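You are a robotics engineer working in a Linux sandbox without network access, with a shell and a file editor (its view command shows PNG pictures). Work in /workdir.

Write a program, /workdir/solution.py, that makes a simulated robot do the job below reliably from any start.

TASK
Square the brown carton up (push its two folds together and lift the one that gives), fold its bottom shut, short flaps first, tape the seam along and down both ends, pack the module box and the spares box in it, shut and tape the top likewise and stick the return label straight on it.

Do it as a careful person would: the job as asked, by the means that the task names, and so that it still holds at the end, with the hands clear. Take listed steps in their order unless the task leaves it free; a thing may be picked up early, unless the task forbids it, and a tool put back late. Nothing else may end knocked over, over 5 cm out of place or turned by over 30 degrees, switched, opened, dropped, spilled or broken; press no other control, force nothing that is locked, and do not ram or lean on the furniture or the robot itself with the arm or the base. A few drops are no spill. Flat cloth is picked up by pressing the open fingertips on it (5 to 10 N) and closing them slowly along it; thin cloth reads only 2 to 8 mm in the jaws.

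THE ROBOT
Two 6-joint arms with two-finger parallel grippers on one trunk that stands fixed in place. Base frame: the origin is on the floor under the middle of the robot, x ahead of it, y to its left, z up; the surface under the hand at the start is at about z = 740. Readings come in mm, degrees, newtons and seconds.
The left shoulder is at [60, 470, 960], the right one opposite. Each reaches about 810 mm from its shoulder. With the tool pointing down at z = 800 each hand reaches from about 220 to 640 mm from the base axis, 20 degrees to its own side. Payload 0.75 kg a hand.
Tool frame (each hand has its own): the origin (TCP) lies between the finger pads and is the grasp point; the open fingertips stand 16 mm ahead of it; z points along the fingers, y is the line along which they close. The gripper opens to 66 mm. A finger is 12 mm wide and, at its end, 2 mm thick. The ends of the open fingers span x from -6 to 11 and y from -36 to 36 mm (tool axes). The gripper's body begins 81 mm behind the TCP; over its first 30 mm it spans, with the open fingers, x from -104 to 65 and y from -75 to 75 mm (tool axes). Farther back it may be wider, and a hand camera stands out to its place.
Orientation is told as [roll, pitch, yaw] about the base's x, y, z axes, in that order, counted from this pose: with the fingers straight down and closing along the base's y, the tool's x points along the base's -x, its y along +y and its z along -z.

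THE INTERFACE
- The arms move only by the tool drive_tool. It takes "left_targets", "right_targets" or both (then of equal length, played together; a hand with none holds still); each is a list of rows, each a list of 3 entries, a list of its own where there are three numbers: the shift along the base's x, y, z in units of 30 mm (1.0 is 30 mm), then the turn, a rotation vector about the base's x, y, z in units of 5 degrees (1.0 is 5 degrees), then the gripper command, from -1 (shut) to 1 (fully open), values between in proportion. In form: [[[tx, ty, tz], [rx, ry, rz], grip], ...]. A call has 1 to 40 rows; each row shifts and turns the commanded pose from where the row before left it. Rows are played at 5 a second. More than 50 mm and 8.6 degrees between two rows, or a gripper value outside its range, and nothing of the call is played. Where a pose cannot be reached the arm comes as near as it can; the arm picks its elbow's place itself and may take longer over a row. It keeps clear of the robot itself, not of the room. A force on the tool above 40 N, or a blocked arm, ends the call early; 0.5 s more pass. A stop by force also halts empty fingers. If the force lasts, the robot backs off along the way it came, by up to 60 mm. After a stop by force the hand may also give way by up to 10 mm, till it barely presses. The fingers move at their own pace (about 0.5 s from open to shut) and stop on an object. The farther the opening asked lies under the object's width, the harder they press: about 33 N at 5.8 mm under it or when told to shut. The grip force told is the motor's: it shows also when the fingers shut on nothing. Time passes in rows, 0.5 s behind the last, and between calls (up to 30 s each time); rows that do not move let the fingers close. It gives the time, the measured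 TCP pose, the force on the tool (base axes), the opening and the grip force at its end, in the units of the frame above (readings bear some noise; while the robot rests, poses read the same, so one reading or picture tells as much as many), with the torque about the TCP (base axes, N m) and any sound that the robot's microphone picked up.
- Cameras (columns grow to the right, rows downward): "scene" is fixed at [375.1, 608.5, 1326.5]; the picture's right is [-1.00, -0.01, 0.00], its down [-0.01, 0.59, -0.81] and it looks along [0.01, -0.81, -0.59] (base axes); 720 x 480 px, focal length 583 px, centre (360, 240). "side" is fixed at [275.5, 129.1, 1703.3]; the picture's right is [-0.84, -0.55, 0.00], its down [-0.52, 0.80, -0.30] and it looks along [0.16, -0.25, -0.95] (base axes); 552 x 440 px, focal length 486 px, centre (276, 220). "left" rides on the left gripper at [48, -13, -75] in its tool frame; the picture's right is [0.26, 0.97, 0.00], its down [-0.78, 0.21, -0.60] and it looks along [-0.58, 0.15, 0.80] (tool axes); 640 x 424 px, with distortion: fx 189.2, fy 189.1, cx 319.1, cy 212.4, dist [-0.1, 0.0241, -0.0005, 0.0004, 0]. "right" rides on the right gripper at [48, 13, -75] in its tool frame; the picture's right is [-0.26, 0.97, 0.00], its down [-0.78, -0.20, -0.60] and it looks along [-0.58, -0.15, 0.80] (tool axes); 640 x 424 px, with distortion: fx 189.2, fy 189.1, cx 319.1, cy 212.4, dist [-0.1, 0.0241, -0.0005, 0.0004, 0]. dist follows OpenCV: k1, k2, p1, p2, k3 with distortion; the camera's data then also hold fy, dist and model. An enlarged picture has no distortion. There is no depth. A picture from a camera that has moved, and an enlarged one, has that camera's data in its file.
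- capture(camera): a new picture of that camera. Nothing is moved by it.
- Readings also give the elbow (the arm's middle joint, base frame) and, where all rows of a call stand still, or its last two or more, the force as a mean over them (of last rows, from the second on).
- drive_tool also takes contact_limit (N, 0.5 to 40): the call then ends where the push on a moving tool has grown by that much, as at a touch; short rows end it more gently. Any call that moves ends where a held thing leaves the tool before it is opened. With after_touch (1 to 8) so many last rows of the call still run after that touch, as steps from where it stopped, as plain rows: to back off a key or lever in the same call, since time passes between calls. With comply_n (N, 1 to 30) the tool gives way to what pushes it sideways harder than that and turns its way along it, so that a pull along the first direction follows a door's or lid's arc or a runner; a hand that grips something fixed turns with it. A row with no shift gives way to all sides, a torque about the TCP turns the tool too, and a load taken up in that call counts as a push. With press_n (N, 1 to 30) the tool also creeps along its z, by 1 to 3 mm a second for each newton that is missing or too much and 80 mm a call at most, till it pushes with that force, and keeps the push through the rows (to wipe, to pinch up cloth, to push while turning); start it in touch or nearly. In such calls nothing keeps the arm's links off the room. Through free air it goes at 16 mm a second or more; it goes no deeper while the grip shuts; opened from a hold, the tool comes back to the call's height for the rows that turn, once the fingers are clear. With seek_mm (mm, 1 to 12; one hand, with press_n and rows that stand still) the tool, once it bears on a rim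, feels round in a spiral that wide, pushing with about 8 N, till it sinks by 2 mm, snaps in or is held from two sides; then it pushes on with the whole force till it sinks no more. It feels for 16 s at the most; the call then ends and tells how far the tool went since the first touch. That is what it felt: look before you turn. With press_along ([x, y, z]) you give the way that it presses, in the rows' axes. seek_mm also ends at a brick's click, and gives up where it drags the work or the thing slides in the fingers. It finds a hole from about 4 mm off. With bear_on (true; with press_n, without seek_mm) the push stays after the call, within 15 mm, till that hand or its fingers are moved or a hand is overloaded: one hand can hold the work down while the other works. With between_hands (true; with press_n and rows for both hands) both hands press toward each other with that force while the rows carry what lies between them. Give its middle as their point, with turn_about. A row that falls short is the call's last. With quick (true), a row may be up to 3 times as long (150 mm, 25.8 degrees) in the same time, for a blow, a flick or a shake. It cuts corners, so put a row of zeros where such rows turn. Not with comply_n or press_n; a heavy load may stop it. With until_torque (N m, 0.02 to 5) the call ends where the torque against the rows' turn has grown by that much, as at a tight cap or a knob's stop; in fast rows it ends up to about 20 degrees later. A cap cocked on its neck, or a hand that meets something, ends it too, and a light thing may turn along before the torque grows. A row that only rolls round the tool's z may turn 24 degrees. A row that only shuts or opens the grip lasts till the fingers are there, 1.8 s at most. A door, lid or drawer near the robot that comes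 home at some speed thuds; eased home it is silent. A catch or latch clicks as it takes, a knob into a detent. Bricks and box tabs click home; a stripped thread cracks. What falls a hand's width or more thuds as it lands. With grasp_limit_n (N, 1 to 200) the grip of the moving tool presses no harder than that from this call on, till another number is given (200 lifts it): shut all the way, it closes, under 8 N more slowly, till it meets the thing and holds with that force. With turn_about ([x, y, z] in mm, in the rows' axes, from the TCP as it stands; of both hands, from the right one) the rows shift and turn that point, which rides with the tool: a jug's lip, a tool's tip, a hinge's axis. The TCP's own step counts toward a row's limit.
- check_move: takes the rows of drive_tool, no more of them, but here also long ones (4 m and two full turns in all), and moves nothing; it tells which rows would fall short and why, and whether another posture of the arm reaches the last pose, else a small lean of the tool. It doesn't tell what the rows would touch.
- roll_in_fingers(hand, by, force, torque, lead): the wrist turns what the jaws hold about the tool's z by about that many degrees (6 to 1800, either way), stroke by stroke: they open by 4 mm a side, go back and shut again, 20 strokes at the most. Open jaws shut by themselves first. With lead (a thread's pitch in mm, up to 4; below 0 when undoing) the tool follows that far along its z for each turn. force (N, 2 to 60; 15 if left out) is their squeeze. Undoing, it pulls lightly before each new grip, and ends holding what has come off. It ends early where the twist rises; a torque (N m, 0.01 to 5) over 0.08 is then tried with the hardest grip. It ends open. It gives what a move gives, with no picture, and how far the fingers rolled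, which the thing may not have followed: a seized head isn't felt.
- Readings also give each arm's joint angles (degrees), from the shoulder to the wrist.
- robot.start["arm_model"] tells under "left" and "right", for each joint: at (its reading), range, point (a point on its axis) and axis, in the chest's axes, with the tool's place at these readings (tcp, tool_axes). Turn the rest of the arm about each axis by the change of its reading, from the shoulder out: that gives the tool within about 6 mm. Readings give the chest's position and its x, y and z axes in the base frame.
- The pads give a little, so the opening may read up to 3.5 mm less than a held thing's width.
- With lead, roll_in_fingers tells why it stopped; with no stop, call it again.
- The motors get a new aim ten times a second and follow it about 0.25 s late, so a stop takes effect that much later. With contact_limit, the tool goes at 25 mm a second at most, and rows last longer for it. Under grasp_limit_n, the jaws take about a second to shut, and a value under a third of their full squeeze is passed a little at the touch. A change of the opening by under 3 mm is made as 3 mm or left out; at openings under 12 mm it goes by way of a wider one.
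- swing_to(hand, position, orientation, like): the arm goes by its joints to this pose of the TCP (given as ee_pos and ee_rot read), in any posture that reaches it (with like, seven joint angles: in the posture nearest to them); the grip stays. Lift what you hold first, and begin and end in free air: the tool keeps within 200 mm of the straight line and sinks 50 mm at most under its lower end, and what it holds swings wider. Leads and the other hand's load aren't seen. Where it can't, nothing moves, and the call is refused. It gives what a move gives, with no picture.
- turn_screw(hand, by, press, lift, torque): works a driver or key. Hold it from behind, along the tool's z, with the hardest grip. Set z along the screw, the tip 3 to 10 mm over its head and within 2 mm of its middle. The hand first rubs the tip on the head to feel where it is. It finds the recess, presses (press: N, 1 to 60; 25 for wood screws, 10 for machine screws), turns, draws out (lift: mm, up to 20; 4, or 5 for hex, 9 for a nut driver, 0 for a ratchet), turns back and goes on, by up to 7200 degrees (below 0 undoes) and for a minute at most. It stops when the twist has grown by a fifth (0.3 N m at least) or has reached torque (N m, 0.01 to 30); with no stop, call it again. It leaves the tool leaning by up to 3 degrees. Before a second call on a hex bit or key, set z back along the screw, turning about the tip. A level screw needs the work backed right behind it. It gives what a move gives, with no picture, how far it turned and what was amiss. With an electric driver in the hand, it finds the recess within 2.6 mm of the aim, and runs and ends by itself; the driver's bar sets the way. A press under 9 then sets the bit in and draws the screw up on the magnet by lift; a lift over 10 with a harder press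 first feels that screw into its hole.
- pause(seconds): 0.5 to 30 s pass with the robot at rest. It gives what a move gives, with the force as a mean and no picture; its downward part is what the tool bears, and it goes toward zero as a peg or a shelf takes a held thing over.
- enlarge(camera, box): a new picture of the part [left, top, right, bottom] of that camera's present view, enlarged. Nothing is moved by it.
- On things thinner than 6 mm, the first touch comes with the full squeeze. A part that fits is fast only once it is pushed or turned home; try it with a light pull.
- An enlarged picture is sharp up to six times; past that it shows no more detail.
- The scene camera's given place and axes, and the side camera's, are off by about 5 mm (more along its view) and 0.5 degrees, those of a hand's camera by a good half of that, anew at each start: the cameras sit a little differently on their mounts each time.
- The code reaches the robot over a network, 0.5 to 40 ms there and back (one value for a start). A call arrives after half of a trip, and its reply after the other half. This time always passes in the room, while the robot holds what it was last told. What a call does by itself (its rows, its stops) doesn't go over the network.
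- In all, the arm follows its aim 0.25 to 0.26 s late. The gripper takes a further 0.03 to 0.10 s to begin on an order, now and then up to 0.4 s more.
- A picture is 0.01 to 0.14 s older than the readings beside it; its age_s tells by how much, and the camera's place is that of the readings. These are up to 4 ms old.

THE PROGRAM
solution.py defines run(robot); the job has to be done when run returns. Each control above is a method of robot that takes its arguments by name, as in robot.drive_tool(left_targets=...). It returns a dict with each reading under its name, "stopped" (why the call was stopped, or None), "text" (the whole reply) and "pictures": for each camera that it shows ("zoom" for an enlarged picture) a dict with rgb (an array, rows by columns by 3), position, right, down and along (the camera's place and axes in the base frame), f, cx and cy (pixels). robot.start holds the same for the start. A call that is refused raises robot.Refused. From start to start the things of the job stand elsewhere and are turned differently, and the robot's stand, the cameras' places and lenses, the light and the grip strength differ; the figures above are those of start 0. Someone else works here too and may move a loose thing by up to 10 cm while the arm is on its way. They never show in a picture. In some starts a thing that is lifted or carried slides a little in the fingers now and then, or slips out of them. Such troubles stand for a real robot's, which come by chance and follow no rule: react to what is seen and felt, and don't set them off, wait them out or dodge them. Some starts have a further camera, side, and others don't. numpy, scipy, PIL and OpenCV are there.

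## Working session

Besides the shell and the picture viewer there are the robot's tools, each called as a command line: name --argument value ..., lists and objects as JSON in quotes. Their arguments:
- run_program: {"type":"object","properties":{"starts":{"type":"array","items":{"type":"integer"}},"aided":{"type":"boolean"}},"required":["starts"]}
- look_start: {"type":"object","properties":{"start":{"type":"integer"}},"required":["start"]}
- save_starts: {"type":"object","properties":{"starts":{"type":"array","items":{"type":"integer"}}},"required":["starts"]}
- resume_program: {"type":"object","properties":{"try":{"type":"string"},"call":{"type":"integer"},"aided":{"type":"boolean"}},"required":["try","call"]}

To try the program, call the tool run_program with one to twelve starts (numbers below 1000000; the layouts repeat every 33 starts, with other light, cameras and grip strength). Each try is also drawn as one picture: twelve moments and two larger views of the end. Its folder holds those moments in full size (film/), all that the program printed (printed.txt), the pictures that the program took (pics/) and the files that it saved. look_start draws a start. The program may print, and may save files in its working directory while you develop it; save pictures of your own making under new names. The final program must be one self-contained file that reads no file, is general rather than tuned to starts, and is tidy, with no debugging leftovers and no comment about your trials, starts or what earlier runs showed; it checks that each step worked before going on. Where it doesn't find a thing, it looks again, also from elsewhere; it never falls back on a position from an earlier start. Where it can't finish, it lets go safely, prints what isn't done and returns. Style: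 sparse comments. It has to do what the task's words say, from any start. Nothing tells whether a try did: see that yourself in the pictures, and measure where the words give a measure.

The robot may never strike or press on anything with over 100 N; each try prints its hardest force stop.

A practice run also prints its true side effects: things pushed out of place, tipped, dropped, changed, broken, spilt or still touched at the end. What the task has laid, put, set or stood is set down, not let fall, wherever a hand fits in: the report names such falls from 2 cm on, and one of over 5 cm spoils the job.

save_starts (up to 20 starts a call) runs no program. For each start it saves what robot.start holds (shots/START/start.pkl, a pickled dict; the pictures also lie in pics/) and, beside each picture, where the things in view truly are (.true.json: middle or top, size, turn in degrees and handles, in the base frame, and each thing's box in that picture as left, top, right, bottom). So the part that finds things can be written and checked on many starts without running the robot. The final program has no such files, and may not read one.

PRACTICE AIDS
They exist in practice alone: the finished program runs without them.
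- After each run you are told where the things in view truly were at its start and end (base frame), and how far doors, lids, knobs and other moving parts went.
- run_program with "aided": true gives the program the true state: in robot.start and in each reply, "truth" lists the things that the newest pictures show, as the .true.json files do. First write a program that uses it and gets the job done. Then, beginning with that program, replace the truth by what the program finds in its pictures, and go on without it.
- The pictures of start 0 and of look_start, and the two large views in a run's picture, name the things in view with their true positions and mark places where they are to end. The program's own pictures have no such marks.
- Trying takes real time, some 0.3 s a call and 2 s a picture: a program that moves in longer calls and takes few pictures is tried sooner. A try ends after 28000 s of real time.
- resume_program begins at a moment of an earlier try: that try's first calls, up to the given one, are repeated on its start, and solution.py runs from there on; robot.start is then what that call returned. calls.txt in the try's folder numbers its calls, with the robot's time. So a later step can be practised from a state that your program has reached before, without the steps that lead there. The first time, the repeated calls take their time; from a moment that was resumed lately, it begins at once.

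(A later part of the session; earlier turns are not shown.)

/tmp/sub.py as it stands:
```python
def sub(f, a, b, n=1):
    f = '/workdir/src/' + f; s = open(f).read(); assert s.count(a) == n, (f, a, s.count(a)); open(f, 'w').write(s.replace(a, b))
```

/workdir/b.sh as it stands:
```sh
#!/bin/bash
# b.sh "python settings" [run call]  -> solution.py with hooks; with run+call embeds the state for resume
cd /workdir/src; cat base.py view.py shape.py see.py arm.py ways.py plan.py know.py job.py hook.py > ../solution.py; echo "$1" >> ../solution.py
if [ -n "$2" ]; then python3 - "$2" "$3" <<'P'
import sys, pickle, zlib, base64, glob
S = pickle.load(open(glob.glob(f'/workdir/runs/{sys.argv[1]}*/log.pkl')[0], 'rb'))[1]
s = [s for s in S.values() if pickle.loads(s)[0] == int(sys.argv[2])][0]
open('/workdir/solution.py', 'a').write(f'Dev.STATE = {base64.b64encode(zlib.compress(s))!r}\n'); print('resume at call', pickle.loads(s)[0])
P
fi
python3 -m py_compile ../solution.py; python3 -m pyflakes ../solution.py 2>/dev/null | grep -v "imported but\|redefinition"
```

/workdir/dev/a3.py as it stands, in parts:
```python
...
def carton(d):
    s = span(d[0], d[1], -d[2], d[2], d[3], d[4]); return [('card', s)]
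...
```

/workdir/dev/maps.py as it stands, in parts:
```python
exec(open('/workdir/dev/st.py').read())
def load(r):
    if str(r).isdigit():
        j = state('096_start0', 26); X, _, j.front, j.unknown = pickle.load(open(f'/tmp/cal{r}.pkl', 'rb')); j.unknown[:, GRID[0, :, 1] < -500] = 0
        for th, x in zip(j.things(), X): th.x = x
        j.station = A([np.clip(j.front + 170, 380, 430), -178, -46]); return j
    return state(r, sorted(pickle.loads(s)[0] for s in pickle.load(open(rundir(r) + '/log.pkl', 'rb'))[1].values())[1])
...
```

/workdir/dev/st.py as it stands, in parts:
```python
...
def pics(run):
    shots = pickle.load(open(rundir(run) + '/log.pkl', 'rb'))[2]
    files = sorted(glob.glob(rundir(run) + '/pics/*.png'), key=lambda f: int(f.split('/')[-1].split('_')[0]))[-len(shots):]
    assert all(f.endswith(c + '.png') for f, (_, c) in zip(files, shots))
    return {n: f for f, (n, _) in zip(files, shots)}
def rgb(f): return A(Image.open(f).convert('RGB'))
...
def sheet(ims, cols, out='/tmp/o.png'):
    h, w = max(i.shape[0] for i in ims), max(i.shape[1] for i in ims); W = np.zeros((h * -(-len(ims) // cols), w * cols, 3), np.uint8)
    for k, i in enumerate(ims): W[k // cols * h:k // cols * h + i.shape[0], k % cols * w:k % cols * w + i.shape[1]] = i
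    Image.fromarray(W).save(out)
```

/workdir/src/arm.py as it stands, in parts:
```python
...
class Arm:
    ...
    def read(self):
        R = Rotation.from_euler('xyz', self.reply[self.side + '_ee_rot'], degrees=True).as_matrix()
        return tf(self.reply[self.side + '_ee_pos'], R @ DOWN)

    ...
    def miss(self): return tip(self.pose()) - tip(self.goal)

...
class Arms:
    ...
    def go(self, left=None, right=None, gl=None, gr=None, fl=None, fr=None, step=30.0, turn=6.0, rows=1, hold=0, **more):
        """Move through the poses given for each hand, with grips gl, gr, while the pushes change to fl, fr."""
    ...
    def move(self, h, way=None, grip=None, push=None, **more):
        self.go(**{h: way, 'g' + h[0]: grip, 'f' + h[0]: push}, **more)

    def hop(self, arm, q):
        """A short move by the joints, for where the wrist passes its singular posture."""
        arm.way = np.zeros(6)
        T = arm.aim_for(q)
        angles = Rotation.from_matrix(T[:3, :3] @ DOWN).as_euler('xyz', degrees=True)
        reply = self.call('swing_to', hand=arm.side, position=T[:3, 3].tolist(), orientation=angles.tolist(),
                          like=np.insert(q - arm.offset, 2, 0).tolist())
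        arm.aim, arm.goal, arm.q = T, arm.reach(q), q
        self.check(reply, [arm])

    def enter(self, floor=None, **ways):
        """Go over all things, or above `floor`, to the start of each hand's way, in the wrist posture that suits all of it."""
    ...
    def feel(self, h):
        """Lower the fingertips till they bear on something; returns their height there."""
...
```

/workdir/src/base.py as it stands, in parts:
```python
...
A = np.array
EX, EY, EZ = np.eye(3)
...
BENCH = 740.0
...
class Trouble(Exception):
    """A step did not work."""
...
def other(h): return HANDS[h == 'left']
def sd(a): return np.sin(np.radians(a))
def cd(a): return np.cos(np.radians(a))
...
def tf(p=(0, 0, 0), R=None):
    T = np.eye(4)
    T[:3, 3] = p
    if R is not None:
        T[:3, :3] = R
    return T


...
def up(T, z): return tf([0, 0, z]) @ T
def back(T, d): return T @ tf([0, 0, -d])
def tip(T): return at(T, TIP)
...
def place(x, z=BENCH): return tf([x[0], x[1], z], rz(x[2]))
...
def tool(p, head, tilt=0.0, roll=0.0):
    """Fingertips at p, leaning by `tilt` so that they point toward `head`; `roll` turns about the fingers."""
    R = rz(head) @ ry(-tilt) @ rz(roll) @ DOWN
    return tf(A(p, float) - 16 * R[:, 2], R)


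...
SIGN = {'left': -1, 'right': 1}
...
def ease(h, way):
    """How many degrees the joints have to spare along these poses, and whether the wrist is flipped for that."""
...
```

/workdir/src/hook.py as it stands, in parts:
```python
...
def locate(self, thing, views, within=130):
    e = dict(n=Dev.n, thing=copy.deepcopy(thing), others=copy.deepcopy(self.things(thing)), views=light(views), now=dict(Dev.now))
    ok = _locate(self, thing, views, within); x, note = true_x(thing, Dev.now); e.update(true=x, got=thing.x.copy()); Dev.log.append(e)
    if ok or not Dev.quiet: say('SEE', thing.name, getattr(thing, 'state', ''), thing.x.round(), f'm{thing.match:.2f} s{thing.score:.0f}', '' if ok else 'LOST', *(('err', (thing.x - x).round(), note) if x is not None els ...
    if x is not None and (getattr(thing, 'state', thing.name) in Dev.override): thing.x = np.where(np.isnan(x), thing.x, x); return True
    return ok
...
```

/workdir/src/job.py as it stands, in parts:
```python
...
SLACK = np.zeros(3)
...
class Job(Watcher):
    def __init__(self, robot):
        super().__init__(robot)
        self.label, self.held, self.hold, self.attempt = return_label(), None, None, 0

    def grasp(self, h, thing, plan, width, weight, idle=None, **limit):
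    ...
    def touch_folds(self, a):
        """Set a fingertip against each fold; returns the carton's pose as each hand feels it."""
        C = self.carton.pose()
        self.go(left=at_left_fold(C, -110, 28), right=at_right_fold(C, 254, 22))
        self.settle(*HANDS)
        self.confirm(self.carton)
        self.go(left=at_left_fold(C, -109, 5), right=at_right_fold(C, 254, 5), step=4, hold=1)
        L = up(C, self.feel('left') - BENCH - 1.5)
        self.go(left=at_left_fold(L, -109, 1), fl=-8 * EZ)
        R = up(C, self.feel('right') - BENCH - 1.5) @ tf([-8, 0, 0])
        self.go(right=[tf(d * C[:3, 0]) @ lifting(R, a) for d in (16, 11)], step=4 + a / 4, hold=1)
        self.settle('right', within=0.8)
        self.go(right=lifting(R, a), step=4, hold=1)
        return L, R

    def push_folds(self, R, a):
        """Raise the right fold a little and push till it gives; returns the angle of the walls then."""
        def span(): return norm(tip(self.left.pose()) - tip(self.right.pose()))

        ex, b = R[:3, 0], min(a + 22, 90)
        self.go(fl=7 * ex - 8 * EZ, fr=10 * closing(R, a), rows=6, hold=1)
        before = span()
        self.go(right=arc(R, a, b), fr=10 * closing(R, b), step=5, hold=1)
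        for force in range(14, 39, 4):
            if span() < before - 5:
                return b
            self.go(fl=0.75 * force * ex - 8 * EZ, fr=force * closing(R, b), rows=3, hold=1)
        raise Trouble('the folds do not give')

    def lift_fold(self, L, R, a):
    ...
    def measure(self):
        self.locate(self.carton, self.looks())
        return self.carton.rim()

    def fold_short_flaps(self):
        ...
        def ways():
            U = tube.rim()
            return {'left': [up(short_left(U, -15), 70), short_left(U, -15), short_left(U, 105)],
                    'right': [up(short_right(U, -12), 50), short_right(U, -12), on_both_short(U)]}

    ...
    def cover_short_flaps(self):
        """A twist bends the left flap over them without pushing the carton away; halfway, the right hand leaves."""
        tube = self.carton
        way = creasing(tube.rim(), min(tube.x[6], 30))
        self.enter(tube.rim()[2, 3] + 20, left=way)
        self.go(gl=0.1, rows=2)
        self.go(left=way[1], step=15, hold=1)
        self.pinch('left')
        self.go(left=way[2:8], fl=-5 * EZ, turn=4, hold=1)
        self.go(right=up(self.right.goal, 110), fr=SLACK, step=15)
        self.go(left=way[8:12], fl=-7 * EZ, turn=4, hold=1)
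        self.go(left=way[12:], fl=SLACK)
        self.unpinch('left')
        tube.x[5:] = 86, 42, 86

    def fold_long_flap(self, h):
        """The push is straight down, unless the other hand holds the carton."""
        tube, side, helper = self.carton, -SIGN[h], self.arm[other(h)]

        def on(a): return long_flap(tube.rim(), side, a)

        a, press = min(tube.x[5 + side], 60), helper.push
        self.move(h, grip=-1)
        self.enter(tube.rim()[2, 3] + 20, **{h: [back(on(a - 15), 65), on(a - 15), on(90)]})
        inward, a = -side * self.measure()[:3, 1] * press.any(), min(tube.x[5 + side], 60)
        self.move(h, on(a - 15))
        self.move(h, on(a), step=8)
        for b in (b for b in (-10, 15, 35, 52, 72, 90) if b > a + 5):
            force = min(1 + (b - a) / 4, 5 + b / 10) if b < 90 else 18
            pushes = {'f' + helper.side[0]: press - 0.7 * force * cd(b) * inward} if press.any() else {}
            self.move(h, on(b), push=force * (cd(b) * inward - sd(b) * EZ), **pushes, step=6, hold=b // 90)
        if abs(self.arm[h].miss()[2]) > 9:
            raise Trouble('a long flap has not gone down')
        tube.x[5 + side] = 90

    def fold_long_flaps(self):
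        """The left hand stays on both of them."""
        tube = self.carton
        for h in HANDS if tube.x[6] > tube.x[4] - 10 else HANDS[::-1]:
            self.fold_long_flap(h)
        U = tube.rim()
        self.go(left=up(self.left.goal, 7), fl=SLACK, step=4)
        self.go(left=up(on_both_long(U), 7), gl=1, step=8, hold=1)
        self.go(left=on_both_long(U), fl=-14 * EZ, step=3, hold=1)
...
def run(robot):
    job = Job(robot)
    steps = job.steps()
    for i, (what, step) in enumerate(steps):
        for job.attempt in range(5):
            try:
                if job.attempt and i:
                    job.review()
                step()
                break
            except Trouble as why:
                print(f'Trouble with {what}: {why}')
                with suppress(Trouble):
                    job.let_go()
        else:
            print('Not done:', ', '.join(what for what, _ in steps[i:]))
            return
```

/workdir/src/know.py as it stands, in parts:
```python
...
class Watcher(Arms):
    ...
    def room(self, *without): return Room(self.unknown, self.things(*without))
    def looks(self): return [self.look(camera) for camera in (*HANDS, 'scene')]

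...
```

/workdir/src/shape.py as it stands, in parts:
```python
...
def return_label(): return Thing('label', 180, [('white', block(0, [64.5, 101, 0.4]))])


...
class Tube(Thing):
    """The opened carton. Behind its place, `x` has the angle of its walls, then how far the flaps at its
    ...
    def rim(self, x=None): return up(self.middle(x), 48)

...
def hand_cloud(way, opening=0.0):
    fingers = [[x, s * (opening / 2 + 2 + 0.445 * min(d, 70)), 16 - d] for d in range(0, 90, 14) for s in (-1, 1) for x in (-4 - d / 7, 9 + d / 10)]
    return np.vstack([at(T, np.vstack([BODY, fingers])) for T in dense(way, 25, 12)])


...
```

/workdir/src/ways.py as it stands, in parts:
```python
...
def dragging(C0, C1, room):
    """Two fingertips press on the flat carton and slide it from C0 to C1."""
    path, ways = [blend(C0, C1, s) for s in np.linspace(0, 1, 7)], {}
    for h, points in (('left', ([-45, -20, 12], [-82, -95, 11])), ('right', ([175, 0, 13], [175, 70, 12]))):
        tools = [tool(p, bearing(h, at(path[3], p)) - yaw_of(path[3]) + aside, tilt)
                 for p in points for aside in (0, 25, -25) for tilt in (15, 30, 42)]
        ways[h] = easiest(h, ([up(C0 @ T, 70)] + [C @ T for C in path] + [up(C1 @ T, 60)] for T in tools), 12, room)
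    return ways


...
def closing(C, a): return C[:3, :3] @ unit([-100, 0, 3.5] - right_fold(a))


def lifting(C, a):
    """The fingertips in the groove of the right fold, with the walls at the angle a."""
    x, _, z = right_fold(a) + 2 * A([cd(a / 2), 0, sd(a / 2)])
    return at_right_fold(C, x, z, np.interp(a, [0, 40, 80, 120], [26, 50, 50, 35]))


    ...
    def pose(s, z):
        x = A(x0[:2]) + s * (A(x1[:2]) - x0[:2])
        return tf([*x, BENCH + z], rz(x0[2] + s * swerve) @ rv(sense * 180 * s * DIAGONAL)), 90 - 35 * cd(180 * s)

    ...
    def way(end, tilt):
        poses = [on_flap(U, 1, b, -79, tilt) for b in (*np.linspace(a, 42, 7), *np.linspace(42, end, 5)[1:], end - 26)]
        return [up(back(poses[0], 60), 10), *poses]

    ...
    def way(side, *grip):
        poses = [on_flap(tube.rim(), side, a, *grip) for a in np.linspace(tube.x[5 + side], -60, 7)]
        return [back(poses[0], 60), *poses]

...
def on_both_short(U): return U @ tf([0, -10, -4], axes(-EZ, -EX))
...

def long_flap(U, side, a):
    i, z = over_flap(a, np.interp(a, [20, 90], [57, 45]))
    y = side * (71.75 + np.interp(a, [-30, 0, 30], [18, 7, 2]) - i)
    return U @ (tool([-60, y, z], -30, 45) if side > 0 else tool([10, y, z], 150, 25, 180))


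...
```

```bash
cd /workdir; grep "MARK fold" runs/102*/log.txt; W=150 ./L 102_start1 168 209
```

```text
runs/102_start0/log.txt:[181] MARK fold_short_flaps
runs/102_start1/log.txt:[156] MARK fold_short_flaps
runs/102_start16/log.txt:[269] MARK fold_short_flaps
runs/102_start3/log.txt:[198] MARK fold_short_flaps
[168] fold_s:1572 l [336 -136 962] e[-2 -1 4] F[-9 19 0] | r [465 -221 956] e[-1 1 -2] F[18 7 1] o
[169] fold_s:1573 l [358 -151 893] e[2 4 -5] 1d F[8 -19 3] | r [434 -188 892] e[-2 3 -1] F[2 2 7] o
[170] fold_s:1575 r [423 -186 886] e[2 -2 -2] F[12 9 1] o
[171] fold_s:1576 l [317 -115 998] e[-1 -1 -3] F[6 -19 0] | r [421 -187 883] e[0 -3 -5] 1d F[6 4 3] o
[174] SEE carton inverted [417 -178 -44 89 1 100 3 100] m0.81 s142 err [-2 3 0 1 0 -9 4 2] z859 up-1.000
[175] cover_:1585 l [375 -44 1000] e[1 1 -3] F[6 -14 1]
[176]  true [419 -182 859] yaw-44 rise0 a89 rb110 lb98
[177] cover_:1586 l [374 -44 1000] e[0 0 -3] F[3 -8 -4] w35.9
[178]  true [419 -182 859] yaw-44 rise0 a89 rb110 lb98
[179] cover_:1587 l [408 -72 954] e[0 1 1] F[-6 10 1] w35.9
[180]  true [419 -182 859] yaw-44 rise0 a89 rb110 lb98
[181] pinch:1717 l [409 -73 955] e[0 1 2] F[-4 8 1] w2.5
[182] cover_:1589 l [388 -95 944] e[-1 -1 2] 1d F[-2 10 7] w2.5
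[183]  true [418 -182 859] yaw-44 rise0 a89 rb110 bb40 lb97
[184] cover_:1590 r [421 -184 996] e[0 0 -2] F[4 3 -3] o
[185]  true [419 -181 859] yaw-44 rise0 a88 rb88 bb39 lb83
[186] cover_:1591 l [378 -105 923] e[-2 -2 0] 1d F[-1 10 10] w2.5
[187]  true [418 -180 859] yaw-44 rise0 a87 rb89 bb70 lb87
[188] cover_:1592 l [387 -96 942] e[-1 -1 2] F[4 -19 0] w2.5
[189]  true [418 -180 859] yaw-44 rise0 a87 rb88 bb44 lb83
[190] unpinc:1722 l [387 -95 940] e[-2 0 0] 1d F[3 -15 -2] w36.5
[191] unpinc:1723 l [332 -87 966] e[-5 -3 -3] 1d F[3 -18 -3] w36.5
[192] fold_l:1603 l [333 -86 966] e[-4 -2 -4] 1d F[2 -16 -3]
[193]  true [418 -180 859] yaw-44 rise0 a87 rb88 bb32 lb80
[194] fold_l:1604 l [397 -55 1003] e[0 0 -2] F[10 -13 0]
[195]  true [418 -180 859] yaw-44 rise0 a87 rb88 bb32 lb80
[198] SEE carton inverted [416 -176 -44 88 1 86 33 86] m0.90 s193 err [-2 4 0 1 0 -2 1 6] z859 up-1.000
[199] fold_l:1606 l [414 -90 966] e[-2 0 2] F[-9 11 0]
[200]  true [418 -180 859] yaw-44 rise0 a87 rb88 bb32 lb80
[201] fold_l:1607 l [405 -101 960] e[0 0 4] 1d F[-3 7 1]
[202]  true [418 -180 859] yaw-44 rise0 a87 rb88 bb32 lb80
[203] fold_l:1611 l [398 -105 936] e[1 4 -6] 1d F[2 -1 6]
[204]  true [409 -190 859] yaw-40 rise0 a87 rb88 bb33 lb80
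[205] fold_l:1611 l [388 -105 900] e[-5 8 -26] 4d F[-2 2 2]
[206]  true [405 -207 859] yaw-33 rise0 a87 rb88 bb33 lb80
[207] fold_l:1611 l [381 -98 864] e[-12 16 -47] 7d F[2 -2 4]
[208]  true [405 -207 859] yaw-33 rise0 a87 rb88 bb32 lb80
[208] TROUBLE a long flap has not gone down seal:1675 fold_long_flaps:1620 fold_long_flap:1613
[168] push_f:1506 l [293 10 741] e[2 -1 1] F[-3 12 8] | r [300 -331 745] e[-2 2 0] 1d F[-3 -11 3]
[169] push_f:1508 r [302 -326 798] e[0 -5 0] 1d F[5 -15 -3]
[170] push_f:1512 l [295 10 741] e[4 0 1] 1d F[0 14 10] | r [301 -324 799] e[-1 -3 2] 1d F[2 -17 -2]
[171] push_f:1512 l [295 11 741] e[4 0 1] 1d F[-2 19 9] | r [301 -323 800] e[-1 -3 3] 1d F[4 -21 -1]
[172] push_f:1512 l [295 11 741] e[4 0 1] 1d F[-4 24 12] | r [301 -323 801] e[0 -2 3] 2d F[4 -25 0]
[173] push_f:1512 l [295 11 741] e[4 0 1] 1d F[0 24 10] | r [301 -323 802] e[-1 -2 4] 2d F[2 -32 6]
[174] push_f:1512 l [295 11 741] e[4 1 1] 1d F[-2 29 9] | r [301 -322 802] e[-1 -1 5] 2d F[6 -35 4]
[175] push_f:1512 l [295 12 741] e[4 2 1] 1d F[0 1 1] | r [300 -322 803] e[-1 -1 6] 2d F[2 1 -1] stopped: stopped in row 4 (right hand): the force on 
[175] TROUBLE stopped in row 4 (right hand): the force on the tool passed its limit at 44 N 
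[178] MARK let_go
[179] let_go:1833 l [292 49 773] e[-2 1 -3] 1d F[6 -7 -6]
[180] let_go:1833 r [300 -355 839] e[-1 1 -2] F[0 1 -8]
[181] review:1323 l [274 -51 942] e[0 1 -2] 1d F[-5 12 -2] | r [243 -260 945] e[3 2 1] 1d F[3 4 0]
[184] SEE carton lying [321 -91 -88 3 0 0 0 0] m0.95 s159 err [-6 0 0 1 0 0 0 0] z740 a2 up1.00 of [141, 141, 159, 19, 1, 1]
[185] drag:1443 l [274 -52 943] e[0 0 -1] F[-4 8 -1] | r [241 -263 943] e[1 -1 -1] F[4 5 3]
[186] drag:1444 l [299 -45 822] e[-1 1 0] F[-6 12 0] | r [325 -266 820] e[-1 -1 -3] F[-6 -4 2]
[189] SEE carton flat [320 -93 -88] m0.84 s96 err [-6 -3 1] z740 a2 up1.00
[190] drag:1444 l [300 -48 823] e[1 1 1] F[-6 13 0] | r [327 -269 821] e[0 0 -2] F[1 -1 1]
[191] drag:1445 l [300 -49 767] e[1 0 1] F[1 -2 4] | r [324 -271 766] e[-3 -3 -1] F[1 0 5]
[192] drag:1446 l [299 -49 753] e[1 1 1] F[1 -3 4] | r [325 -271 753] e[-3 -3 0] F[1 0 5]
[193] drag:1447 l [299 -48 752] e[1 1 0] F[-1 5 9] | r [325 -271 753] e[-3 -3 0] 1d F[-1 -2 14]
[194] drag:1449 l [299 -48 753] e[1 1 1] F[-4 11 9] | r [325 -271 752] e[-3 -3 -1] 1d F[2 0 14]
[195] drag:1450 l [302 -54 751] e[2 1 -1] F[-6 12 5] | r [317 -277 753] e[-3 -2 1] F[8 5 0]
[196] drag:1451 l [301 -53 808] e[-1 1 -3] 1d F[0 0 -7] | r [316 -276 813] e[0 1 0] F[1 1 -7]
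[197] review:1323 l [273 -54 943] e[0 0 -1] F[5 -13 0] | r [238 -263 944] e[0 1 0] F[4 6 0]
[200] SEE carton lying [321 -96 -91 2 0 0 0 0] m0.96 s156 err [-6 1 1 0 0 0 0 0] z740 a2 up1.00 of [140, 140, 156, 26, 2, 1]
[201] square:1475 l [272 -53 944] e[0 1 0] F[4 -8 0] | r [238 -265 944] e[0 -1 0] F[4 6 0]
[202] square:1476 l [298 25 830] e[-1 0 0] F[2 -1 3] | r [289 -359 828] e[-2 -1 -2] F[-5 0 2]
[205] SEE carton flat [321 -98 -91] m0.90 s110 err [-6 -1 1] z740 a2 up1.00
[206] square:1476 l [298 23 829] e[0 1 -1] 1d F[-2 3 5] | r [290 -360 828] e[-2 -1 -2] F[-6 0 1]
[206] MARK touch_folds
[207] touch_:1489 l [298 12 769] e[0 -1 1] F[-4 8 5] | r [289 -351 762] e[-4 0 0] 1d F[0 -1 4]
[208] touch_:1490 l [298 11 767] e[0 -1 -1] F[-4 4 5] | r [294 -351 761] e[2 0 -1] F[-5 1 4]
[209] touch_:1490 l [297 14 766] e[-1 1 -2] F[6 -8 -7] | r [293 -351 762] e[0 0 0] F[6 2 -7]
```

```bash
cd /workdir; python3 - <<'E'
exec(open('/workdir/dev/st.py').read())
P=pics('100'); Q=pics('102_start1'); R=pics('102_start3')
def crop(f,p,w=110):
    c=json.load(open(f.replace('.png','.json'))); o,r,d,a=[A(c[k]) for k in('position','right','down','along')]
    v=A(p)-o; u=int(c['cx']+c['f']*(v@r)/(v@a)); t=int(c['cy']+c['f']*(v@d)/(v@a)); im=rgb(f)
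    return cv2.resize(im[max(t-w,0):t+w,max(u-w,0):u+w],None,fx=2.5,fy=2.5,interpolation=cv2.INTER_CUBIC)
n=[k for k in R if k>210][:9]; print(n)
sheet([crop(P[194],[399,-172,950]),crop(Q[183],[418,-182,950]),crop(R[225],[380,-178,950])],3)
E
```

```text
[214, 215, 216, 218, 220, 222, 225, 227, 229]
```

View /tmp/o.png

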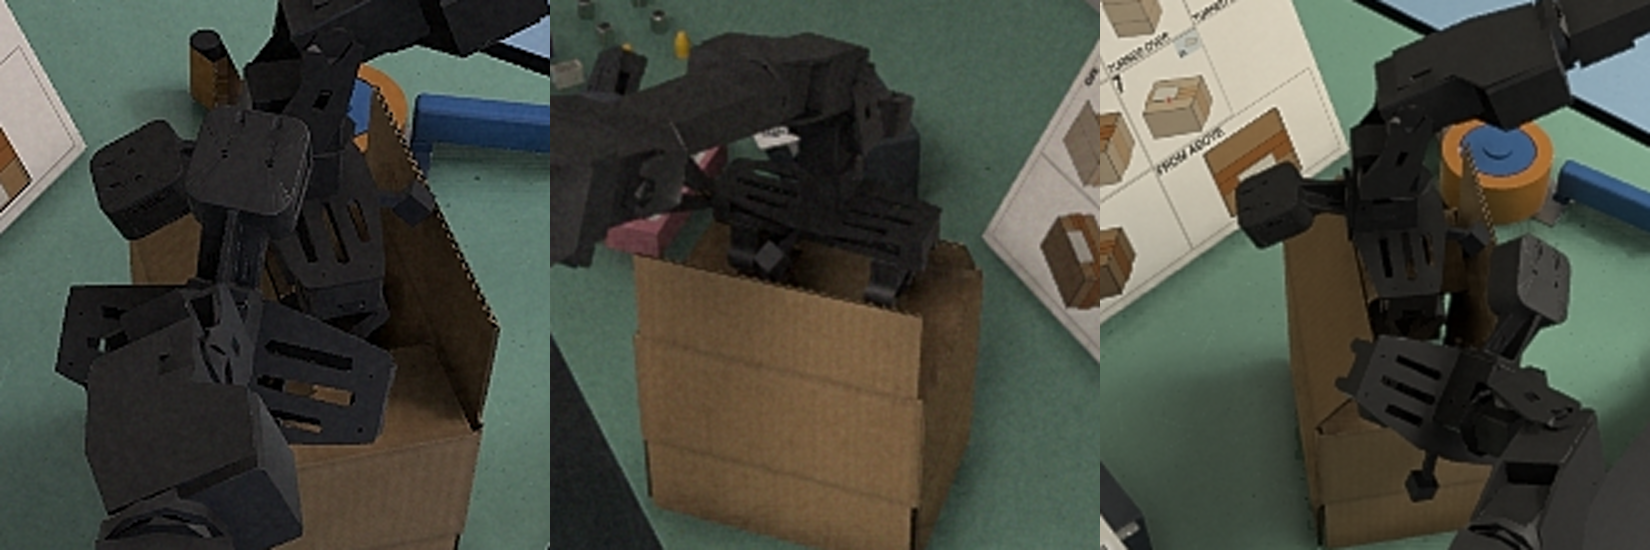

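```bash
cd /workdir; cat > dev/pops.py <<'E'
import glob,re,sys
for f in sorted(sum((glob.glob(f'/workdir/runs/{r}*/log.txt') for r in sys.argv[1:]),[])):
    L=open(f).read().split('\n')
    for i,l in enumerate(L):
        if 'MARK touch_folds' in l:
            T=[];P=[];end=''
            for m in L[i+1:]:
                if ' touch_:' in m: T.append(m)
                elif ' push_f:' in m: P.append(m)
                elif 'TROUBLE' in m or 'lift_f' in m: end='FAIL' if 'TROUBLE' in m else 'ok'; break
            if not P: continue
            g=lambda m,h:re.search(h+r' \[(.*?)\] e\[(.*?)\]',m)
            ln=[int(re.search(r':(\d+)',m).group(1)) for m in T]; u=sorted(set(ln))
            fr=[m for m,n in zip(T,ln) if n==ln[-1]-3][-1]
            print(f.split('/')[-2],end,'ramp',len(P)-2,'felt',g(fr,'r').group(1).split()[2],'e',g(fr,'r').group(2).split()[2],'touch',g(T[-1],'r').group(1).split()[2],'e',g(T[-1],'r').group(2),'push',g(P[0],'r').group(1).split()[2],g(P[0],'r').group(2),'| left',g(P[0],'l').group(1).split()[2],g(P[0],'l').group(2), '| raised',g(P[1],'r').group(2))
E
python3 dev/pops.py 099 101 102; cat dev/exp1.py | head -30
```

```text
099_start0 ok ramp 2 felt 740 e 1 touch 745 e -2 -0 -1 push 746 -5 6 0 | left 741 1 3 1 | raised -1 1 1
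099_start0 ok ramp 0 felt 740 e 1 touch 878 e 2 0 3 push 880 2 6 4 | left 741 -9 -4 0 | raised -4 6 1
099_start1 ok ramp 1 felt 739 e 2 touch 745 e 0 -3 0 push 747 -4 3 2 | left 741 0 1 1 | raised -1 -1 2
099_start2 ok ramp 1 felt 740 e 1 touch 747 e -1 -0 1 push 748 -2 3 2 | left 740 3 0 0 | raised -4 3 1
099_start3 ok ramp 0 felt 740 e 4 touch 745 e 1 -0 -0 push 746 -1 2 0 | left 742 3 0 1 | raised -2 3 2
101_start0 ok ramp 1 felt 740 e 2 touch 747 e -0 -0 2 push 748 -3 4 3 | left 741 1 1 1 | raised -2 2 3
101_start1 ok ramp 0 felt 740 e 2 touch 746 e 1 -1 1 push 747 -1 2 2 | left 741 1 -1 0 | raised -1 4 3
101_start2 ok ramp 1 felt 741 e 1 touch 745 e -1 -0 -1 push 747 -2 4 0 | left 740 0 1 0 | raised -2 1 1
101_start3 FAIL ramp 5 felt 740 e 1 touch 745 e -1 -1 -1 push 745 -3 -0 -1 | left 742 1 -1 0 | raised 1 -6 1
101_start3 FAIL ramp 5 felt 740 e 1 touch 745 e 1 0 -1 push 746 -1 1 0 | left 742 2 0 0 | raised 0 -3 2
102_start0 ok ramp 1 felt 740 e 1 touch 746 e 3 -1 0 push 747 4 3 2 | left 741 -2 3 0 | raised 1 3 3
102_start1 ok ramp 0 felt 740 e 1 touch 746 e 0 -1 1 push 747 -2 3 1 | left 741 1 -1 1 | raised -2 4 2
102_start16 FAIL ramp 6 felt 739 e 2 touch 744 e -2 -1 -1 push 745 -2 2 -0 | left 741 2 -1 1 | raised 0 -5 -0
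102_start16 ok ramp 1 felt 739 e 2 touch 745 e 2 -1 -0 push 746 0 5 1 | left 741 3 2 1 | raised -2 2 1
102_start3 ok ramp 2 felt 739 e 2 touch 745 e -0 -1 0 push 747 -3 6 2 | left 741 -4 4 -6 | raised 1 1 2
def probe(job, tag=''):
    Dev.n += 1; Dev.shots.append((Dev.n, 'scene')); B, a, _ = true_carton({t['name']: t for t in _call(job, 'capture', camera='scene')['truth']})
    W = B @ tf([-70 * cd(a), 0, -3.5 - 70 * sd(a)])
    r, l = at(inv(W), tip(job.right.pose())) - right_fold(a), at(inv(W), tip(job.left.pose())) - [-100, 0, 3.5]
    say('P', tag, f'a{a:.1f} rise{np.degrees(np.arcsin(B[2, 0])):.1f} yaw{yaw_of(B):.0f} zl{at(W, [-100, 0, 0])[2] - BENCH:.1f} tipR', r.round(1), 'tipL', l.round(1),
        'eR', (job.right.miss() @ W[:3, :3]).round(), 'eL', (job.left.miss() @ W[:3, :3]).round(), 'F', (A(Dev.reply['right_contact_force']) @ W[:3, :3]).round(), (A(Dev.reply['left_contact_force']) @ W[:3, :3]).round())
def exp(self):
    C = self.carton.pose(); ex = C[:3, 0]; a = 0
    self.go(left=at_left_fold(C, -110, 28), right=tf(14 * ex + 14 * EZ) @ lifting(C, a))
    self.settle(*HANDS)
    self.go(left=at_left_fold(C, -109, 5), right=at_right_fold(C, 254, 5), step=4, hold=1)
    L = up(C, self.feel('left') - BENCH - 1.5)
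    self.go(left=at_left_fold(L, -109, 1), fl=-8 * EZ)
    R = up(C, self.feel('right') - BENCH - 1.5); probe(self, 'felt')
    self.go(right=[at_right_fold(R, 249, 8), at_right_fold(R, 244, 7)], step=4, hold=1)
    self.settle('right', within=0.8); probe(self, 'set')
    self.go(right=at_right_fold(R, 235, 7), step=4, hold=1); probe(self, 'in')
    self.go(fl=4 * ex - 8 * EZ, fr=-6 * ex, rows=5, hold=1); probe(self, '6')
    self.go(fl=7 * ex - 8 * EZ, fr=-10 * ex, rows=3, hold=1); probe(self, '10')
    self.go(right=at_right_fold(R, 232, 25), step=4, hold=1); probe(self, 'up')
    for b in (15, 20):
        self.go(right=tf(-4 * ex) @ lifting(R, b, 4), fr=10 * closing(R, b), step=6, hold=1); probe(self, f'b{b}')
    for F in (14, 18, 22, 26):
        self.go(fl=0.7 * F * ex - 8 * EZ, fr=F * closing(R, 20), rows=3, hold=1); probe(self, f'F{F}')
    for b in (30, 40):
        self.go(right=lifting(R, b, 4), fr=12 * closing(R, b), fl=8 * ex - 8 * EZ, step=6, hold=1); probe(self, f'b{b}')
Dev.instead = exp; Dev.tries = 1; Dev.last = 1
```

```bash
cd /workdir; W=330 ./L 102_start3 33 37; W=330 ./L 102_start3 55 57;  W=200 ./L 102_start3 72 84 | grep -v SEE; grep -n "^HULL" -A3 src/base.py; W=200 ./L 102_start0 40 54
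```

```text
[33] drag:1445 l [276 -80 765] e[-2 0 0] 1d F[1 -2 4] | r [414 -316 765] e[-3 0 -2] F[2 1 4]
[34] drag:1446 l [275 -79 752] e[-3 1 1] F[-6 12 8] | r [416 -316 753] e[-1 0 0] F[-1 -1 13]
[35] drag:1447 l [275 -80 752] e[-2 0 1] F[0 1 9] | r [417 -316 753] e[-1 0 0] F[-4 -1 15]
[36] drag:1449 l [275 -80 752] e[-2 0 0] F[-2 7 7] | r [417 -316 753] e[-1 0 0] F[1 2 14]
[37] drag:1450 l [275 -81 752] e[7 36 0] 5d F[-2 6 6] | r [409 -320 754] e[24 44 0] 5d F[7 7 4] left hand out of reach, approached as far as the arm can: row 1 (row 1: the arm would meet the robot's body; short by 8.0 mm and 1.0 degrees) out of reach, approached as far as the arm can: row 1 (row 1: the arm would meet the robot's
[37] TROUBLE an arm fell short of its goal square_up:1473 make_room:1465 drag:1450 go:796 check:817
[55] drag:1447 l [279 -83 753] e[-1 -2 2] F[-2 4 9] | r [409 -324 753] e[-1 -1 0] F[-5 -1 16]
[56] drag:1449 l [279 -83 753] e[-1 -2 0] F[4 -4 2] | r [409 -324 753] e[-1 -1 0] F[2 2 15]
[57] drag:1450 l [276 -90 752] e[8 27 -1] 2d F[-2 10 8] | r [400 -333 754] e[15 31 1] 2d F[8 7 3] left hand out of reach, approached as far as the arm can: row 2 (row 2: the arm would meet the robot's body; short by 6.0 mm and 0.0 degrees) out of reach, approached as far as the arm can: row 2 (row 2: the arm would meet the robot
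[57] TROUBLE an arm fell short of its goal square_up:1473 make_room:1465 drag:1450 go:796 check:817
[72] drag:1444 l [355 -121 821] e[-3 0 -1] F[-6 13 2] | r [401 -337 822] e[3 1 -1] 1d F[4 2 1]
[73] drag:1445 l [355 -120 765] e[-3 1 -1] 1d F[-7 11 5] | r [398 -338 764] e[0 0 -3] 1d F[2 1 5]
[74] drag:1446 l [356 -122 757] e[-2 -2 5] F[-6 11 9] | r [398 -339 753] e[-1 -2 0] F[-1 -1 11]
[75] drag:1447 l [356 -123 757] e[-2 -3 5] F[-4 6 11] | r [398 -339 752] e[0 -2 -1] F[2 1 17]
[76] drag:1449 l [355 -123 760] e[-3 -3 3] F[4 -7 0] | r [398 -340 751] e[-1 -2 -1] F[0 2 12]
[77] drag:1450 l [340 -148 755] e[-6 -1 -2] 1d F[-6 17 9] | r [384 -364 753] e[-1 0 1] F[7 5 3]
[78] drag:1451 l [336 -148 808] e[-5 0 -7] 1d F[3 -10 -6] | r [387 -366 814] e[3 -2 1] F[0 1 -8]
[79] review:1323 l [325 -144 944] e[-1 0 0] F[-9 21 -5] | r [272 -328 944] e[0 0 0] F[6 3 -1]
[83] drag:1443 l [325 -144 944] e[-2 0 0] F[-9 20 -4] | r [271 -330 944] e[-1 -1 0] 1d F[5 4 -1]
[84] drag:1444 l [342 -142 824] e[0 1 2] F[0 -3 4] | r [385 -361 821] e[-1 -1 -2] F[-7 -2 3]
77:HULL = A([[x, s * y, z] for s in (-1, 1) for x, y, z in ((-6, 36, 16), (11, 36, 16), (0, 52, -40), (0, 86, -85), (0, 86, -100), (55, 25, -68),
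78-          (55, 25, -110), (-92, 22, -100), (-92, 22, -135), (34, 34, -150), (-34, 34, -150), (34, 34, -230), (-34, 34, -230))])
79-SIGN = {'left': -1, 'right': 1}
80-UPPER, FORE, HAND, BEND = np.hypot(300, 60), 300.0, 200.0, np.degrees(np.arctan2(60, 300))
[40] grasp:1376 l [348 -2 753] e[-1 2 -1] F[-4 6 3] o
[41] grasp:1379 l [349 -3 752] e[0 1 -2] F[-1 -1 4] w51.0
[42] grasp:1385 l [350 -4 823] e[1 0 -6] F[2 -2 -9] w51.0
[43] carry:1418 l [328 90 830] e[48 -180 1] 58d F[1 0 -1] w16.3 stopped: stopped in row 7 (left hand): the held thing left the tool; the commanded pose is now the measured one
[43] TROUBLE stopped in row 7 (left hand): the held thing left the tool; the commanded pose is now the measured o square_up:1473 make_room:1462 clear_away:1440 park:1432 carry:1418 move:822 go:796 che
[46] MARK let_go
[47] let_go:1833 l [329 90 876] e[1 0 -3] F[1 -1 -6]
[48] let_go:1833 r [282 -128 992] e[-1 0 -2] F[1 1 -6] o
[49] let_go:1837 l [329 89 877] e[0 0 -2] F[-2 4 0] o
[50] review:1323 r [306 -307 945] e[0 0 1] F[7 4 0] o
[51] review:1323 l [355 -128 946] e[1 -1 2] F[-7 14 -3] o
[54] SEE carton lying [451 -181 -125 2 0 0 0 0] m0.97 s244 err [4 0 0 0 0 0 0 0] z740 a2 up1.00 of [211, 211, 244, 25, 21, 11]
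```

```bash
cd /workdir/src; PYTHONPATH=/tmp python3 - <<'E'
from sub import sub
s=open('job.py').read()
i,j=s.index("    def fold_long_flap(self, h):"), s.index("        U = tube.rim()\n        self.go(left=up(self.left.goal, 7), fl=SLACK, step=4)")
s=s[:i]+'''    def fold_long_flap(self, h):
        """The left hand folds against the right one as a stop, and then holds the carton down for it."""
        tube, side, helper = self.carton, -SIGN[h], self.arm[other(h)]

        def on(a): return long_flap(tube.rim(), side, a)
        def stop(*gaps): return {'right': [backstop(tube.rim(), gap) for gap in gaps]} if h == 'left' else {}

        a, press = min(tube.x[5 + side], 60), helper.push
        self.go(gl=-1, gr=-1)
        self.enter(tube.rim()[2, 3] + 20, **{h: [back(on(a - 15), 65), on(a - 15), on(90)]}, **stop(60, 0))
        inward, a = -side * self.measure()[:3, 1], min(tube.x[5 + side], 60)
        self.go(**{h: on(a - 15)}, **stop(12))
        self.go(**{h: on(a)}, **stop(0), step=6)
        for b in (b for b in (-10, 15, 35, 52, 72, 90) if b > a + 5):
            force = min(1 + (b - a) / 4, 5 + b / 10) if b < 90 else 18
            self.move(h, on(b), push=force * (cd(b) * inward - sd(b) * EZ), step=6, hold=b // 90,
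                      **{'f' + helper.side[0]: press - 0.6 * force * cd(b) * inward})
        if abs(self.arm[h].miss()[2]) > 9:
            raise Trouble('a long flap has not gone down')
        tube.x[5 + side] = 90

    def fold_long_flaps(self):
        """The left hand stays on both of them."""
        tube = self.carton
        self.fold_long_flap('left')
        self.go(right=backstop(tube.rim(), 60))
        self.fold_long_flap('right')
'''+s[j:]
open('job.py','w').write(s)
sub('ways.py', """def long_flap(U, side, a):""", """def backstop(U, gap):
    \"\"\"The right fingertips outside the long wall, opposite the place where the left ones push.\"\"\"
    return U @ tool([-50 + gap / 3, -76 - 0.6 * gap, gap - 10], 110, 38, 180)


def long_flap(U, side, a):""")
sub('job.py', "tube.x[5:] = 86, 42, 86", "tube.x[5:] = 86, 33, 84")
sub('job.py', "R = up(C, self.feel('right') - BENCH - 1.5) @ tf([-8, 0, 0])", "R = up(C, self.feel('right') - BENCH + next(self.shims)) @ tf([-8, 0, 0])")
sub('job.py', "self.label, self.held, self.hold, self.attempt = return_label(), None, None, 0", "self.label, self.held, self.hold, self.attempt = return_label(), None, None, 0\n        self.shims = itertools.cycle([0, 1.5, -1])")
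sub('job.py', """        for force in range(14, 39, 4):
            if span() < before - 5:
                return b
            self.go(fl=0.75 * force * ex - 8 * EZ, fr=force * closing(R, b), rows=3, hold=1)
        raise Trouble('the folds do not give')
""", """        for force in (14, 18, 22, 26):
            if span() > before - 5:
                self.go(fl=0.75 * force * ex - 8 * EZ, fr=force * closing(R, b), rows=3, hold=1)
        if span() > before - 5:
            self.go(right=lifting(R, a), fl=SLACK, fr=SLACK, step=8)
            raise Trouble('the folds do not give')
        return b
""")
sub('job.py', "self.shims = itertools.cycle([0, 1.5, -1])", "self.pushes = 0")
sub('job.py', "next(self.shims))", "(0, 1.5, -1)[self.pushes % 3])")
sub('job.py', "        return L, R\n", "        self.pushes += 1\n        return L, R\n")
sub('job.py', "for job.attempt in range(5):", "for job.attempt in range(6):")
sub('ways.py', "([-45, -20, 12], [-82, -95, 11])", "([-45, -20, 12], [-45, 35, 12], [-82, -95, 11])")
sub('ways.py', "for T in tools), 12, room)", "for T in tools), 16, room)")
E
cd ..; sed -i 's/j.label, j.held, j.hold, j.attempt, j.heard = return_label(), None, None, 0, ../j.label, j.held, j.hold, j.attempt, j.heard, j.pushes = return_label(), None, None, 0, "", 0/' dev/dry2.py; python3 dev/dry2.py 097_start0 097_start3 5 11 | cut -c1-200; cat > /tmp/t.py <<'E'
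exec(open('/workdir/dev/maps.py').read().split("if __name__")[0])
for st in ('inverted','upright'):
    for hd,tilt,roll in ((110,38,180),(110,38,0),(130,45,180),(130,45,0),(90,35,0)):
        e=[]
        for X in ([370,-178,-46],[430,-178,-46],[440,-195,-38],[440,-195,-55],[365,-160,-55],[365,-160,-38]):
            U=Tube(st,X,90).rim(); way=[U @ tool([-50 + gap / 3, -76 - 0.6 * gap, gap - 10], hd, tilt, roll) for gap in (60,0)]
            a,f=ease('right',way); e.append((int(a),int(f)))
        print(st,hd,tilt,roll,e, hand_cloud(way[1:])[:,2].min().round())
    print([ (int(ease('right',w)[0]),ease('right',w)[1]) for w in ([up(on_both_short(U),110),on_both_short(U)],[long_flap(U,-1,0),long_flap(U,-1,90)])])
j=load(3); w=dragging(j.carton.pose(),place([370,-190,-85]),j.room(j.carton,*j.boxes)); print([(ease(h,v),tip(v[1]).round()) for h,v in w.items()])
E
python3 /tmp/t.py
```

```text
097_start0
  hop right [ 350. -260.  856.]
  hop right [ 341. -341.  906.]
  ok 372
097_start3
  hop right [ 259.  171. 1016.]
  hop right [ 451.   44. 1076.]
  ok 337
5
  hop left [ 549.   27. 1030.]
  hop left [ 283. -153. 1009.]
  ok 372
11
  ok 352
inverted 110 38 180 [(26, 0), (37, 0), (40, 0), (25, 0), (-5, 1), (37, 0)] 896.0
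inverted 110 38 0 [(26, 0), (37, 0), (40, 0), (25, 0), (13, 0), (37, 0)] 892.0
inverted 130 45 180 [(36, 0), (40, 0), (40, 0), (39, 0), (33, 0), (40, 0)] 895.0
inverted 130 45 0 [(36, 0), (40, 0), (40, 0), (39, 0), (33, 0), (40, 0)] 892.0
inverted 90 35 0 [(26, 0), (23, 0), (31, 0), (28, 0), (38, 0), (22, 0)] 893.0
[(39, False), (40, False)]
upright 110 38 180 [(18, 0), (26, 0), (37, 0), (14, 0), (-10, 0), (29, 0)] 827.0
upright 110 38 0 [(18, 0), (26, 0), (37, 0), (14, 0), (-4, 0), (29, 0)] 824.0
upright 130 45 180 [(30, 0), (39, 0), (40, 0), (37, 0), (28, 0), (35, 0)] 827.0
upright 130 45 0 [(30, 0), (39, 0), (40, 0), (37, 0), (28, 0), (35, 0)] 823.0
upright 90 35 0 [(1, 0), (-6, 0), (12, 0), (6, 1), (25, 0), (-3, 1)] 824.0
[(40, False), (40, False)]
[((20.321940440301823, False), array([277., -80., 751.])), ((16.894538209060244, False), array([ 417., -315.,  753.]))]
```

```bash
cd /workdir/src; PYTHONPATH=/tmp python3 - <<'E'
from sub import sub
sub('ways.py', "[-50 + gap / 3, -76 - 0.6 * gap, gap - 10], 110, 38, 180)", "[-50 + gap / 3, -76 - 0.6 * gap, gap - 10], 130, 45, 180)")
sub('ways.py', "for T in tools), 16, room)", "for T in tools), 24, room)")
E
cd ..; python3 /tmp/t.py | tail -1; ./b.sh "Dev.tries = 3; Dev.watch=('fold_long_flap',); Dev.quiet=False" 102_start1 156
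```

```text
[((20.321940440301823, False), array([277., -80., 751.])), ((25.42439233128566, False), array([ 417., -315.,  753.]))]
resume at call 156
```

resume_program --try "runs/102_start1" --call 156 --aided true

```text
start 1: the program ran to its end; ended at 494 s after 143 calls; force stops 0; side effects: rc carton back bottom is still touched; rc carton does not stay where it was left; picture: runs/103_start1/film.png
truly, at the start (base frame, mm): brown carton middle [426.0, -99.0, 742.0], turned -57.0 degrees; module box middle [409.0, 139.0, 755.0], turned -25.0 degrees; brown carton inside top [390.0, -122.0, 813.0], turned -57.0 degrees; spares box middle [367.0, 277.0, 756.0], turned 149.0 degrees; return label middle [566.0, 150.0, 815.0], turned -96.0 degrees; brown carton left bottom flap middle [342.0, -118.0, 748.0], turned to 0.0 degrees (shut 90.0, open 0.0); brown carton front bottom flap middle [356.0, -145.0, 742.0], turned to 0.0 degrees (shut 90.0, open 0.0); brown carton left top flap middle [476.0, -30.0, 748.0], turned to 0.0 degrees (shut 90.0, open 0.0); brown carton left wall middle [409.0, -74.0, 748.0], turned to 2.0 degrees (shut 90.0, open 0.0); label feeder middle [598.0, 147.0, 777.0], turned -96.0 degrees; brown carton front top flap middle [496.0, -53.0, 742.0], turned to 0.0 degrees (shut 90.0, open 0.0); brown carton back bottom flap middle [432.0, -262.0, 751.0], turned to 0.0 degrees (shut 90.0, open 0.0); brown carton back wall middle [503.0, -216.0, 751.0], turned to 178.0 degrees (shut 90.0, open 0.0); brown carton right bottom flap middle [452.0, -285.0, 744.0], turned to -0.0 degrees (shut 90.0, open 0.0); power socket middle [425.0, 410.0, 749.0], turned 3.0 degrees; brown carton right wall middle [519.0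, -241.0, 744.0], turned to 2.0 degrees (shut 90.0, open 0.0)
truly, at the end (base frame, mm): brown carton middle [375.0, -180.0, 863.0], turned -49.0 degrees; module box middle [444.0, 178.0, 755.0], turned 45.0 degrees; brown carton inside top [425.0, -141.0, 917.0], turned -49.0 degrees; spares box middle [367.0, 277.0, 756.0], turned 149.0 degrees; return label middle [566.0, 150.0, 815.0], turned -96.0 degrees; brown carton front bottom flap middle [368.0, -193.0, 945.0], turned to 0.9 degrees (shut 90.0, open 0.0); brown carton back bottom flap middle [458.0, -108.0, 963.0], turned to 30.7 degrees (shut 90.0, open 0.0); brown carton left bottom flap middle [381.0, -88.0, 925.0], turned to 88.1 degrees (shut 90.0, open 0.0); brown carton back wall middle [479.0, -84.0, 889.0], turned to 87.5 degrees (shut 90.0, open 0.0); brown carton left wall middle [361.0, -55.0, 882.0], turned to 92.5 degrees (shut 90.0, open 0.0); brown carton right bottom flap middle [465.0, -191.0, 921.0], turned to 80.0 degrees (shut 90.0, open 0.0); brown carton back top flap middle [486.0, -71.0, 806.0], turned to 0.9 degrees (shut 90.0, open 0.0); brown carton right wall middle [494.0, -209.0, 870.0], turned to 92.5 degrees (shut 90.0, open 0.0); brown carton left top flap middle [368.0, -42.0, 803.0], turned to 0.0 degrees (shut 90.0, open 0.0); brown carton front top flap middle [383.0, -167.0, 781.0], turned to 0.4 degrees (shut 90.0, open 0.0); brown carton right top flap middle [501.0, -196.0, 791.0], turned to 0.0 degrees (shut 90.0, open 0.0)
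truly, parts that move: brown carton left bottom flap turns from 90 (shut) to 0 (open) degrees: 0 at the start, 0 to 107.2 on the way, 88.1 at the end; brown carton front bottom flap turns from 90 (shut) to 0 (open) degrees: 0 at the start, -1.5 to 1.5 on the way, 0.9 at the end; brown carton left top flap turns from 90 (shut) to 0 (open) degrees: 0 at the start, 0 to 0 on the way, 0 at the end; brown carton left wall turns from 90 (shut) to 0 (open) degrees: 2 at the start, 2 to 135 on the way, 92.5 at the end; brown carton front top flap turns from 90 (shut) to 0 (open) degrees: 0 at the start, -0.7 to 10.4 on the way, 0.4 at the end; brown carton back bottom flap turns from 90 (shut) to 0 (open) degrees: 0 at the start, -1.4 to 69.7 on the way, 30.7 at the end; brown carton back wall turns from 90 (shut) to 0 (open) degrees: 178 at the start, 45 to 178 on the way, 87.5 at the end; brown carton right bottom flap turns from 90 (shut) to 0 (open) degrees: -0 at the start, -0 to 109.5 on the way, 80 at the end
[205] 3 a long flap has not gone down
[249] 3 a long flap has not gone down
[294] 3 a long flap has not gone down
Not done 3
```

```bash
cd /workdir; W=170 ./L 103 180 206
```

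```text
[180] cover_:1599 r [421 -184 995] e[0 0 -3] 1d F[1 0 -6] o
[181] cover_:1600 l [377 -106 923] e[-2 -2 0] 1d F[-2 12 10] w2.5
[182] cover_:1601 l [384 -97 941] e[-2 -1 1] F[3 -18 0] w2.3
[183] unpinc:1733 l [384 -97 939] e[-2 0 -1] 1d F[1 -6 -4] w36.3
[184] unpinc:1734 l [329 -89 966] e[-5 -3 -3] 1d F[3 -18 -2] w36.3
[185] fold_l:1613 l [330 -88 965] e[-4 -2 -4] 1d F[3 -18 -2] | r [422 -184 998] e[0 0 0] 1d F[2 1 -4]
[186]  true [417 -184 859] yaw-44 rise0 a87 rb88 bb31 lb80
[187] fold_l:1614 r [319 -239 960] e[0 2 2] 4d F[10 3 -1]
[188]  true [390 -211 873] yaw-46 rise0 a87 rb88 bb31 lb80
[189] fold_l:1614 r [318 -241 959] e[0 1 1] 1d F[9 2 1]
[190]  true [389 -212 874] yaw-46 rise0 a87 rb88 bb31 lb80
[191] fold_l:1614 l [402 -48 1006] e[1 2 -3] F[8 -11 -1]
[192]  true [389 -212 874] yaw-47 rise0 a87 rb88 bb30 lb80
[195] SEE carton inverted [417 -180 -43 88 -2 86 33 84] m0.34 s26 LOST err [28 33 4 1 0 -2 3 4] z874 up0.966
[196] fold_l:1616 l [414 -92 966] e[0 2 2] F[-9 12 -1] | r [326 -209 911] e[0 0 1] F[-1 -3 8]
[197]  true [381 -209 878] yaw-46 rise0 a88 rb88 bb30 lb91
[198] fold_l:1617 l [404 -104 959] e[-1 0 3] F[-6 10 1] | r [327 -203 895] e[-1 -1 -3] 1d F[-6 -5 4]
[199]  true [380 -206 878] yaw-45 rise0 a88 rb88 bb30 lb103
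[200] fold_l:1620 l [375 -120 933] e[-21 -7 -10] 3d F[0 2 2] | r [329 -200 897] e[0 1 -1] F[-6 -4 4]
[201]  true [380 -203 878] yaw-45 rise0 a88 rb87 bb30 lb102
[202] fold_l:1620 l [380 -114 904] e[-12 4 -22] 3d F[4 0 6] | r [329 -200 897] e[0 1 -1] F[-6 -4 4]
[203]  true [375 -204 873] yaw-45 rise0 a91 ft10 rb83 bb30 lb101
[204] fold_l:1620 l [387 -98 866] e[-5 19 -46] 6d F[3 -1 6] | r [329 -200 897] e[0 2 -1] F[0 -2 3]
[205]  true [373 -203 873] yaw-43 rise0 a92 ft10 rb80 bb30 lb101
[205] TROUBLE a long flap has not gone down seal:1686 fold_long_flaps:1629 fold_long_flap:1623
```

```bash
cd /workdir/src; PYTHONPATH=/tmp python3 - <<'E'
from sub import sub
sub('job.py', "**stop(60, 0))", "**stop(115, 0))")
sub('job.py', "self.go(right=backstop(tube.rim(), 60))", "self.go(right=backstop(tube.rim(), 80))")
sub('job.py', """        self.locate(self.carton, self.looks())
        return self.carton.rim()""", """        if not self.locate(self.carton, self.looks()) and not self.attempt:
            raise Trouble('the carton is not where it should be')
        return self.carton.rim()""")
E
cd ..;  ./b.sh "Dev.tries = 2; Dev.watch=('fold_long_flap',); Dev.quiet=False" 102_start1 156
```

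```text
resume at call 156
```

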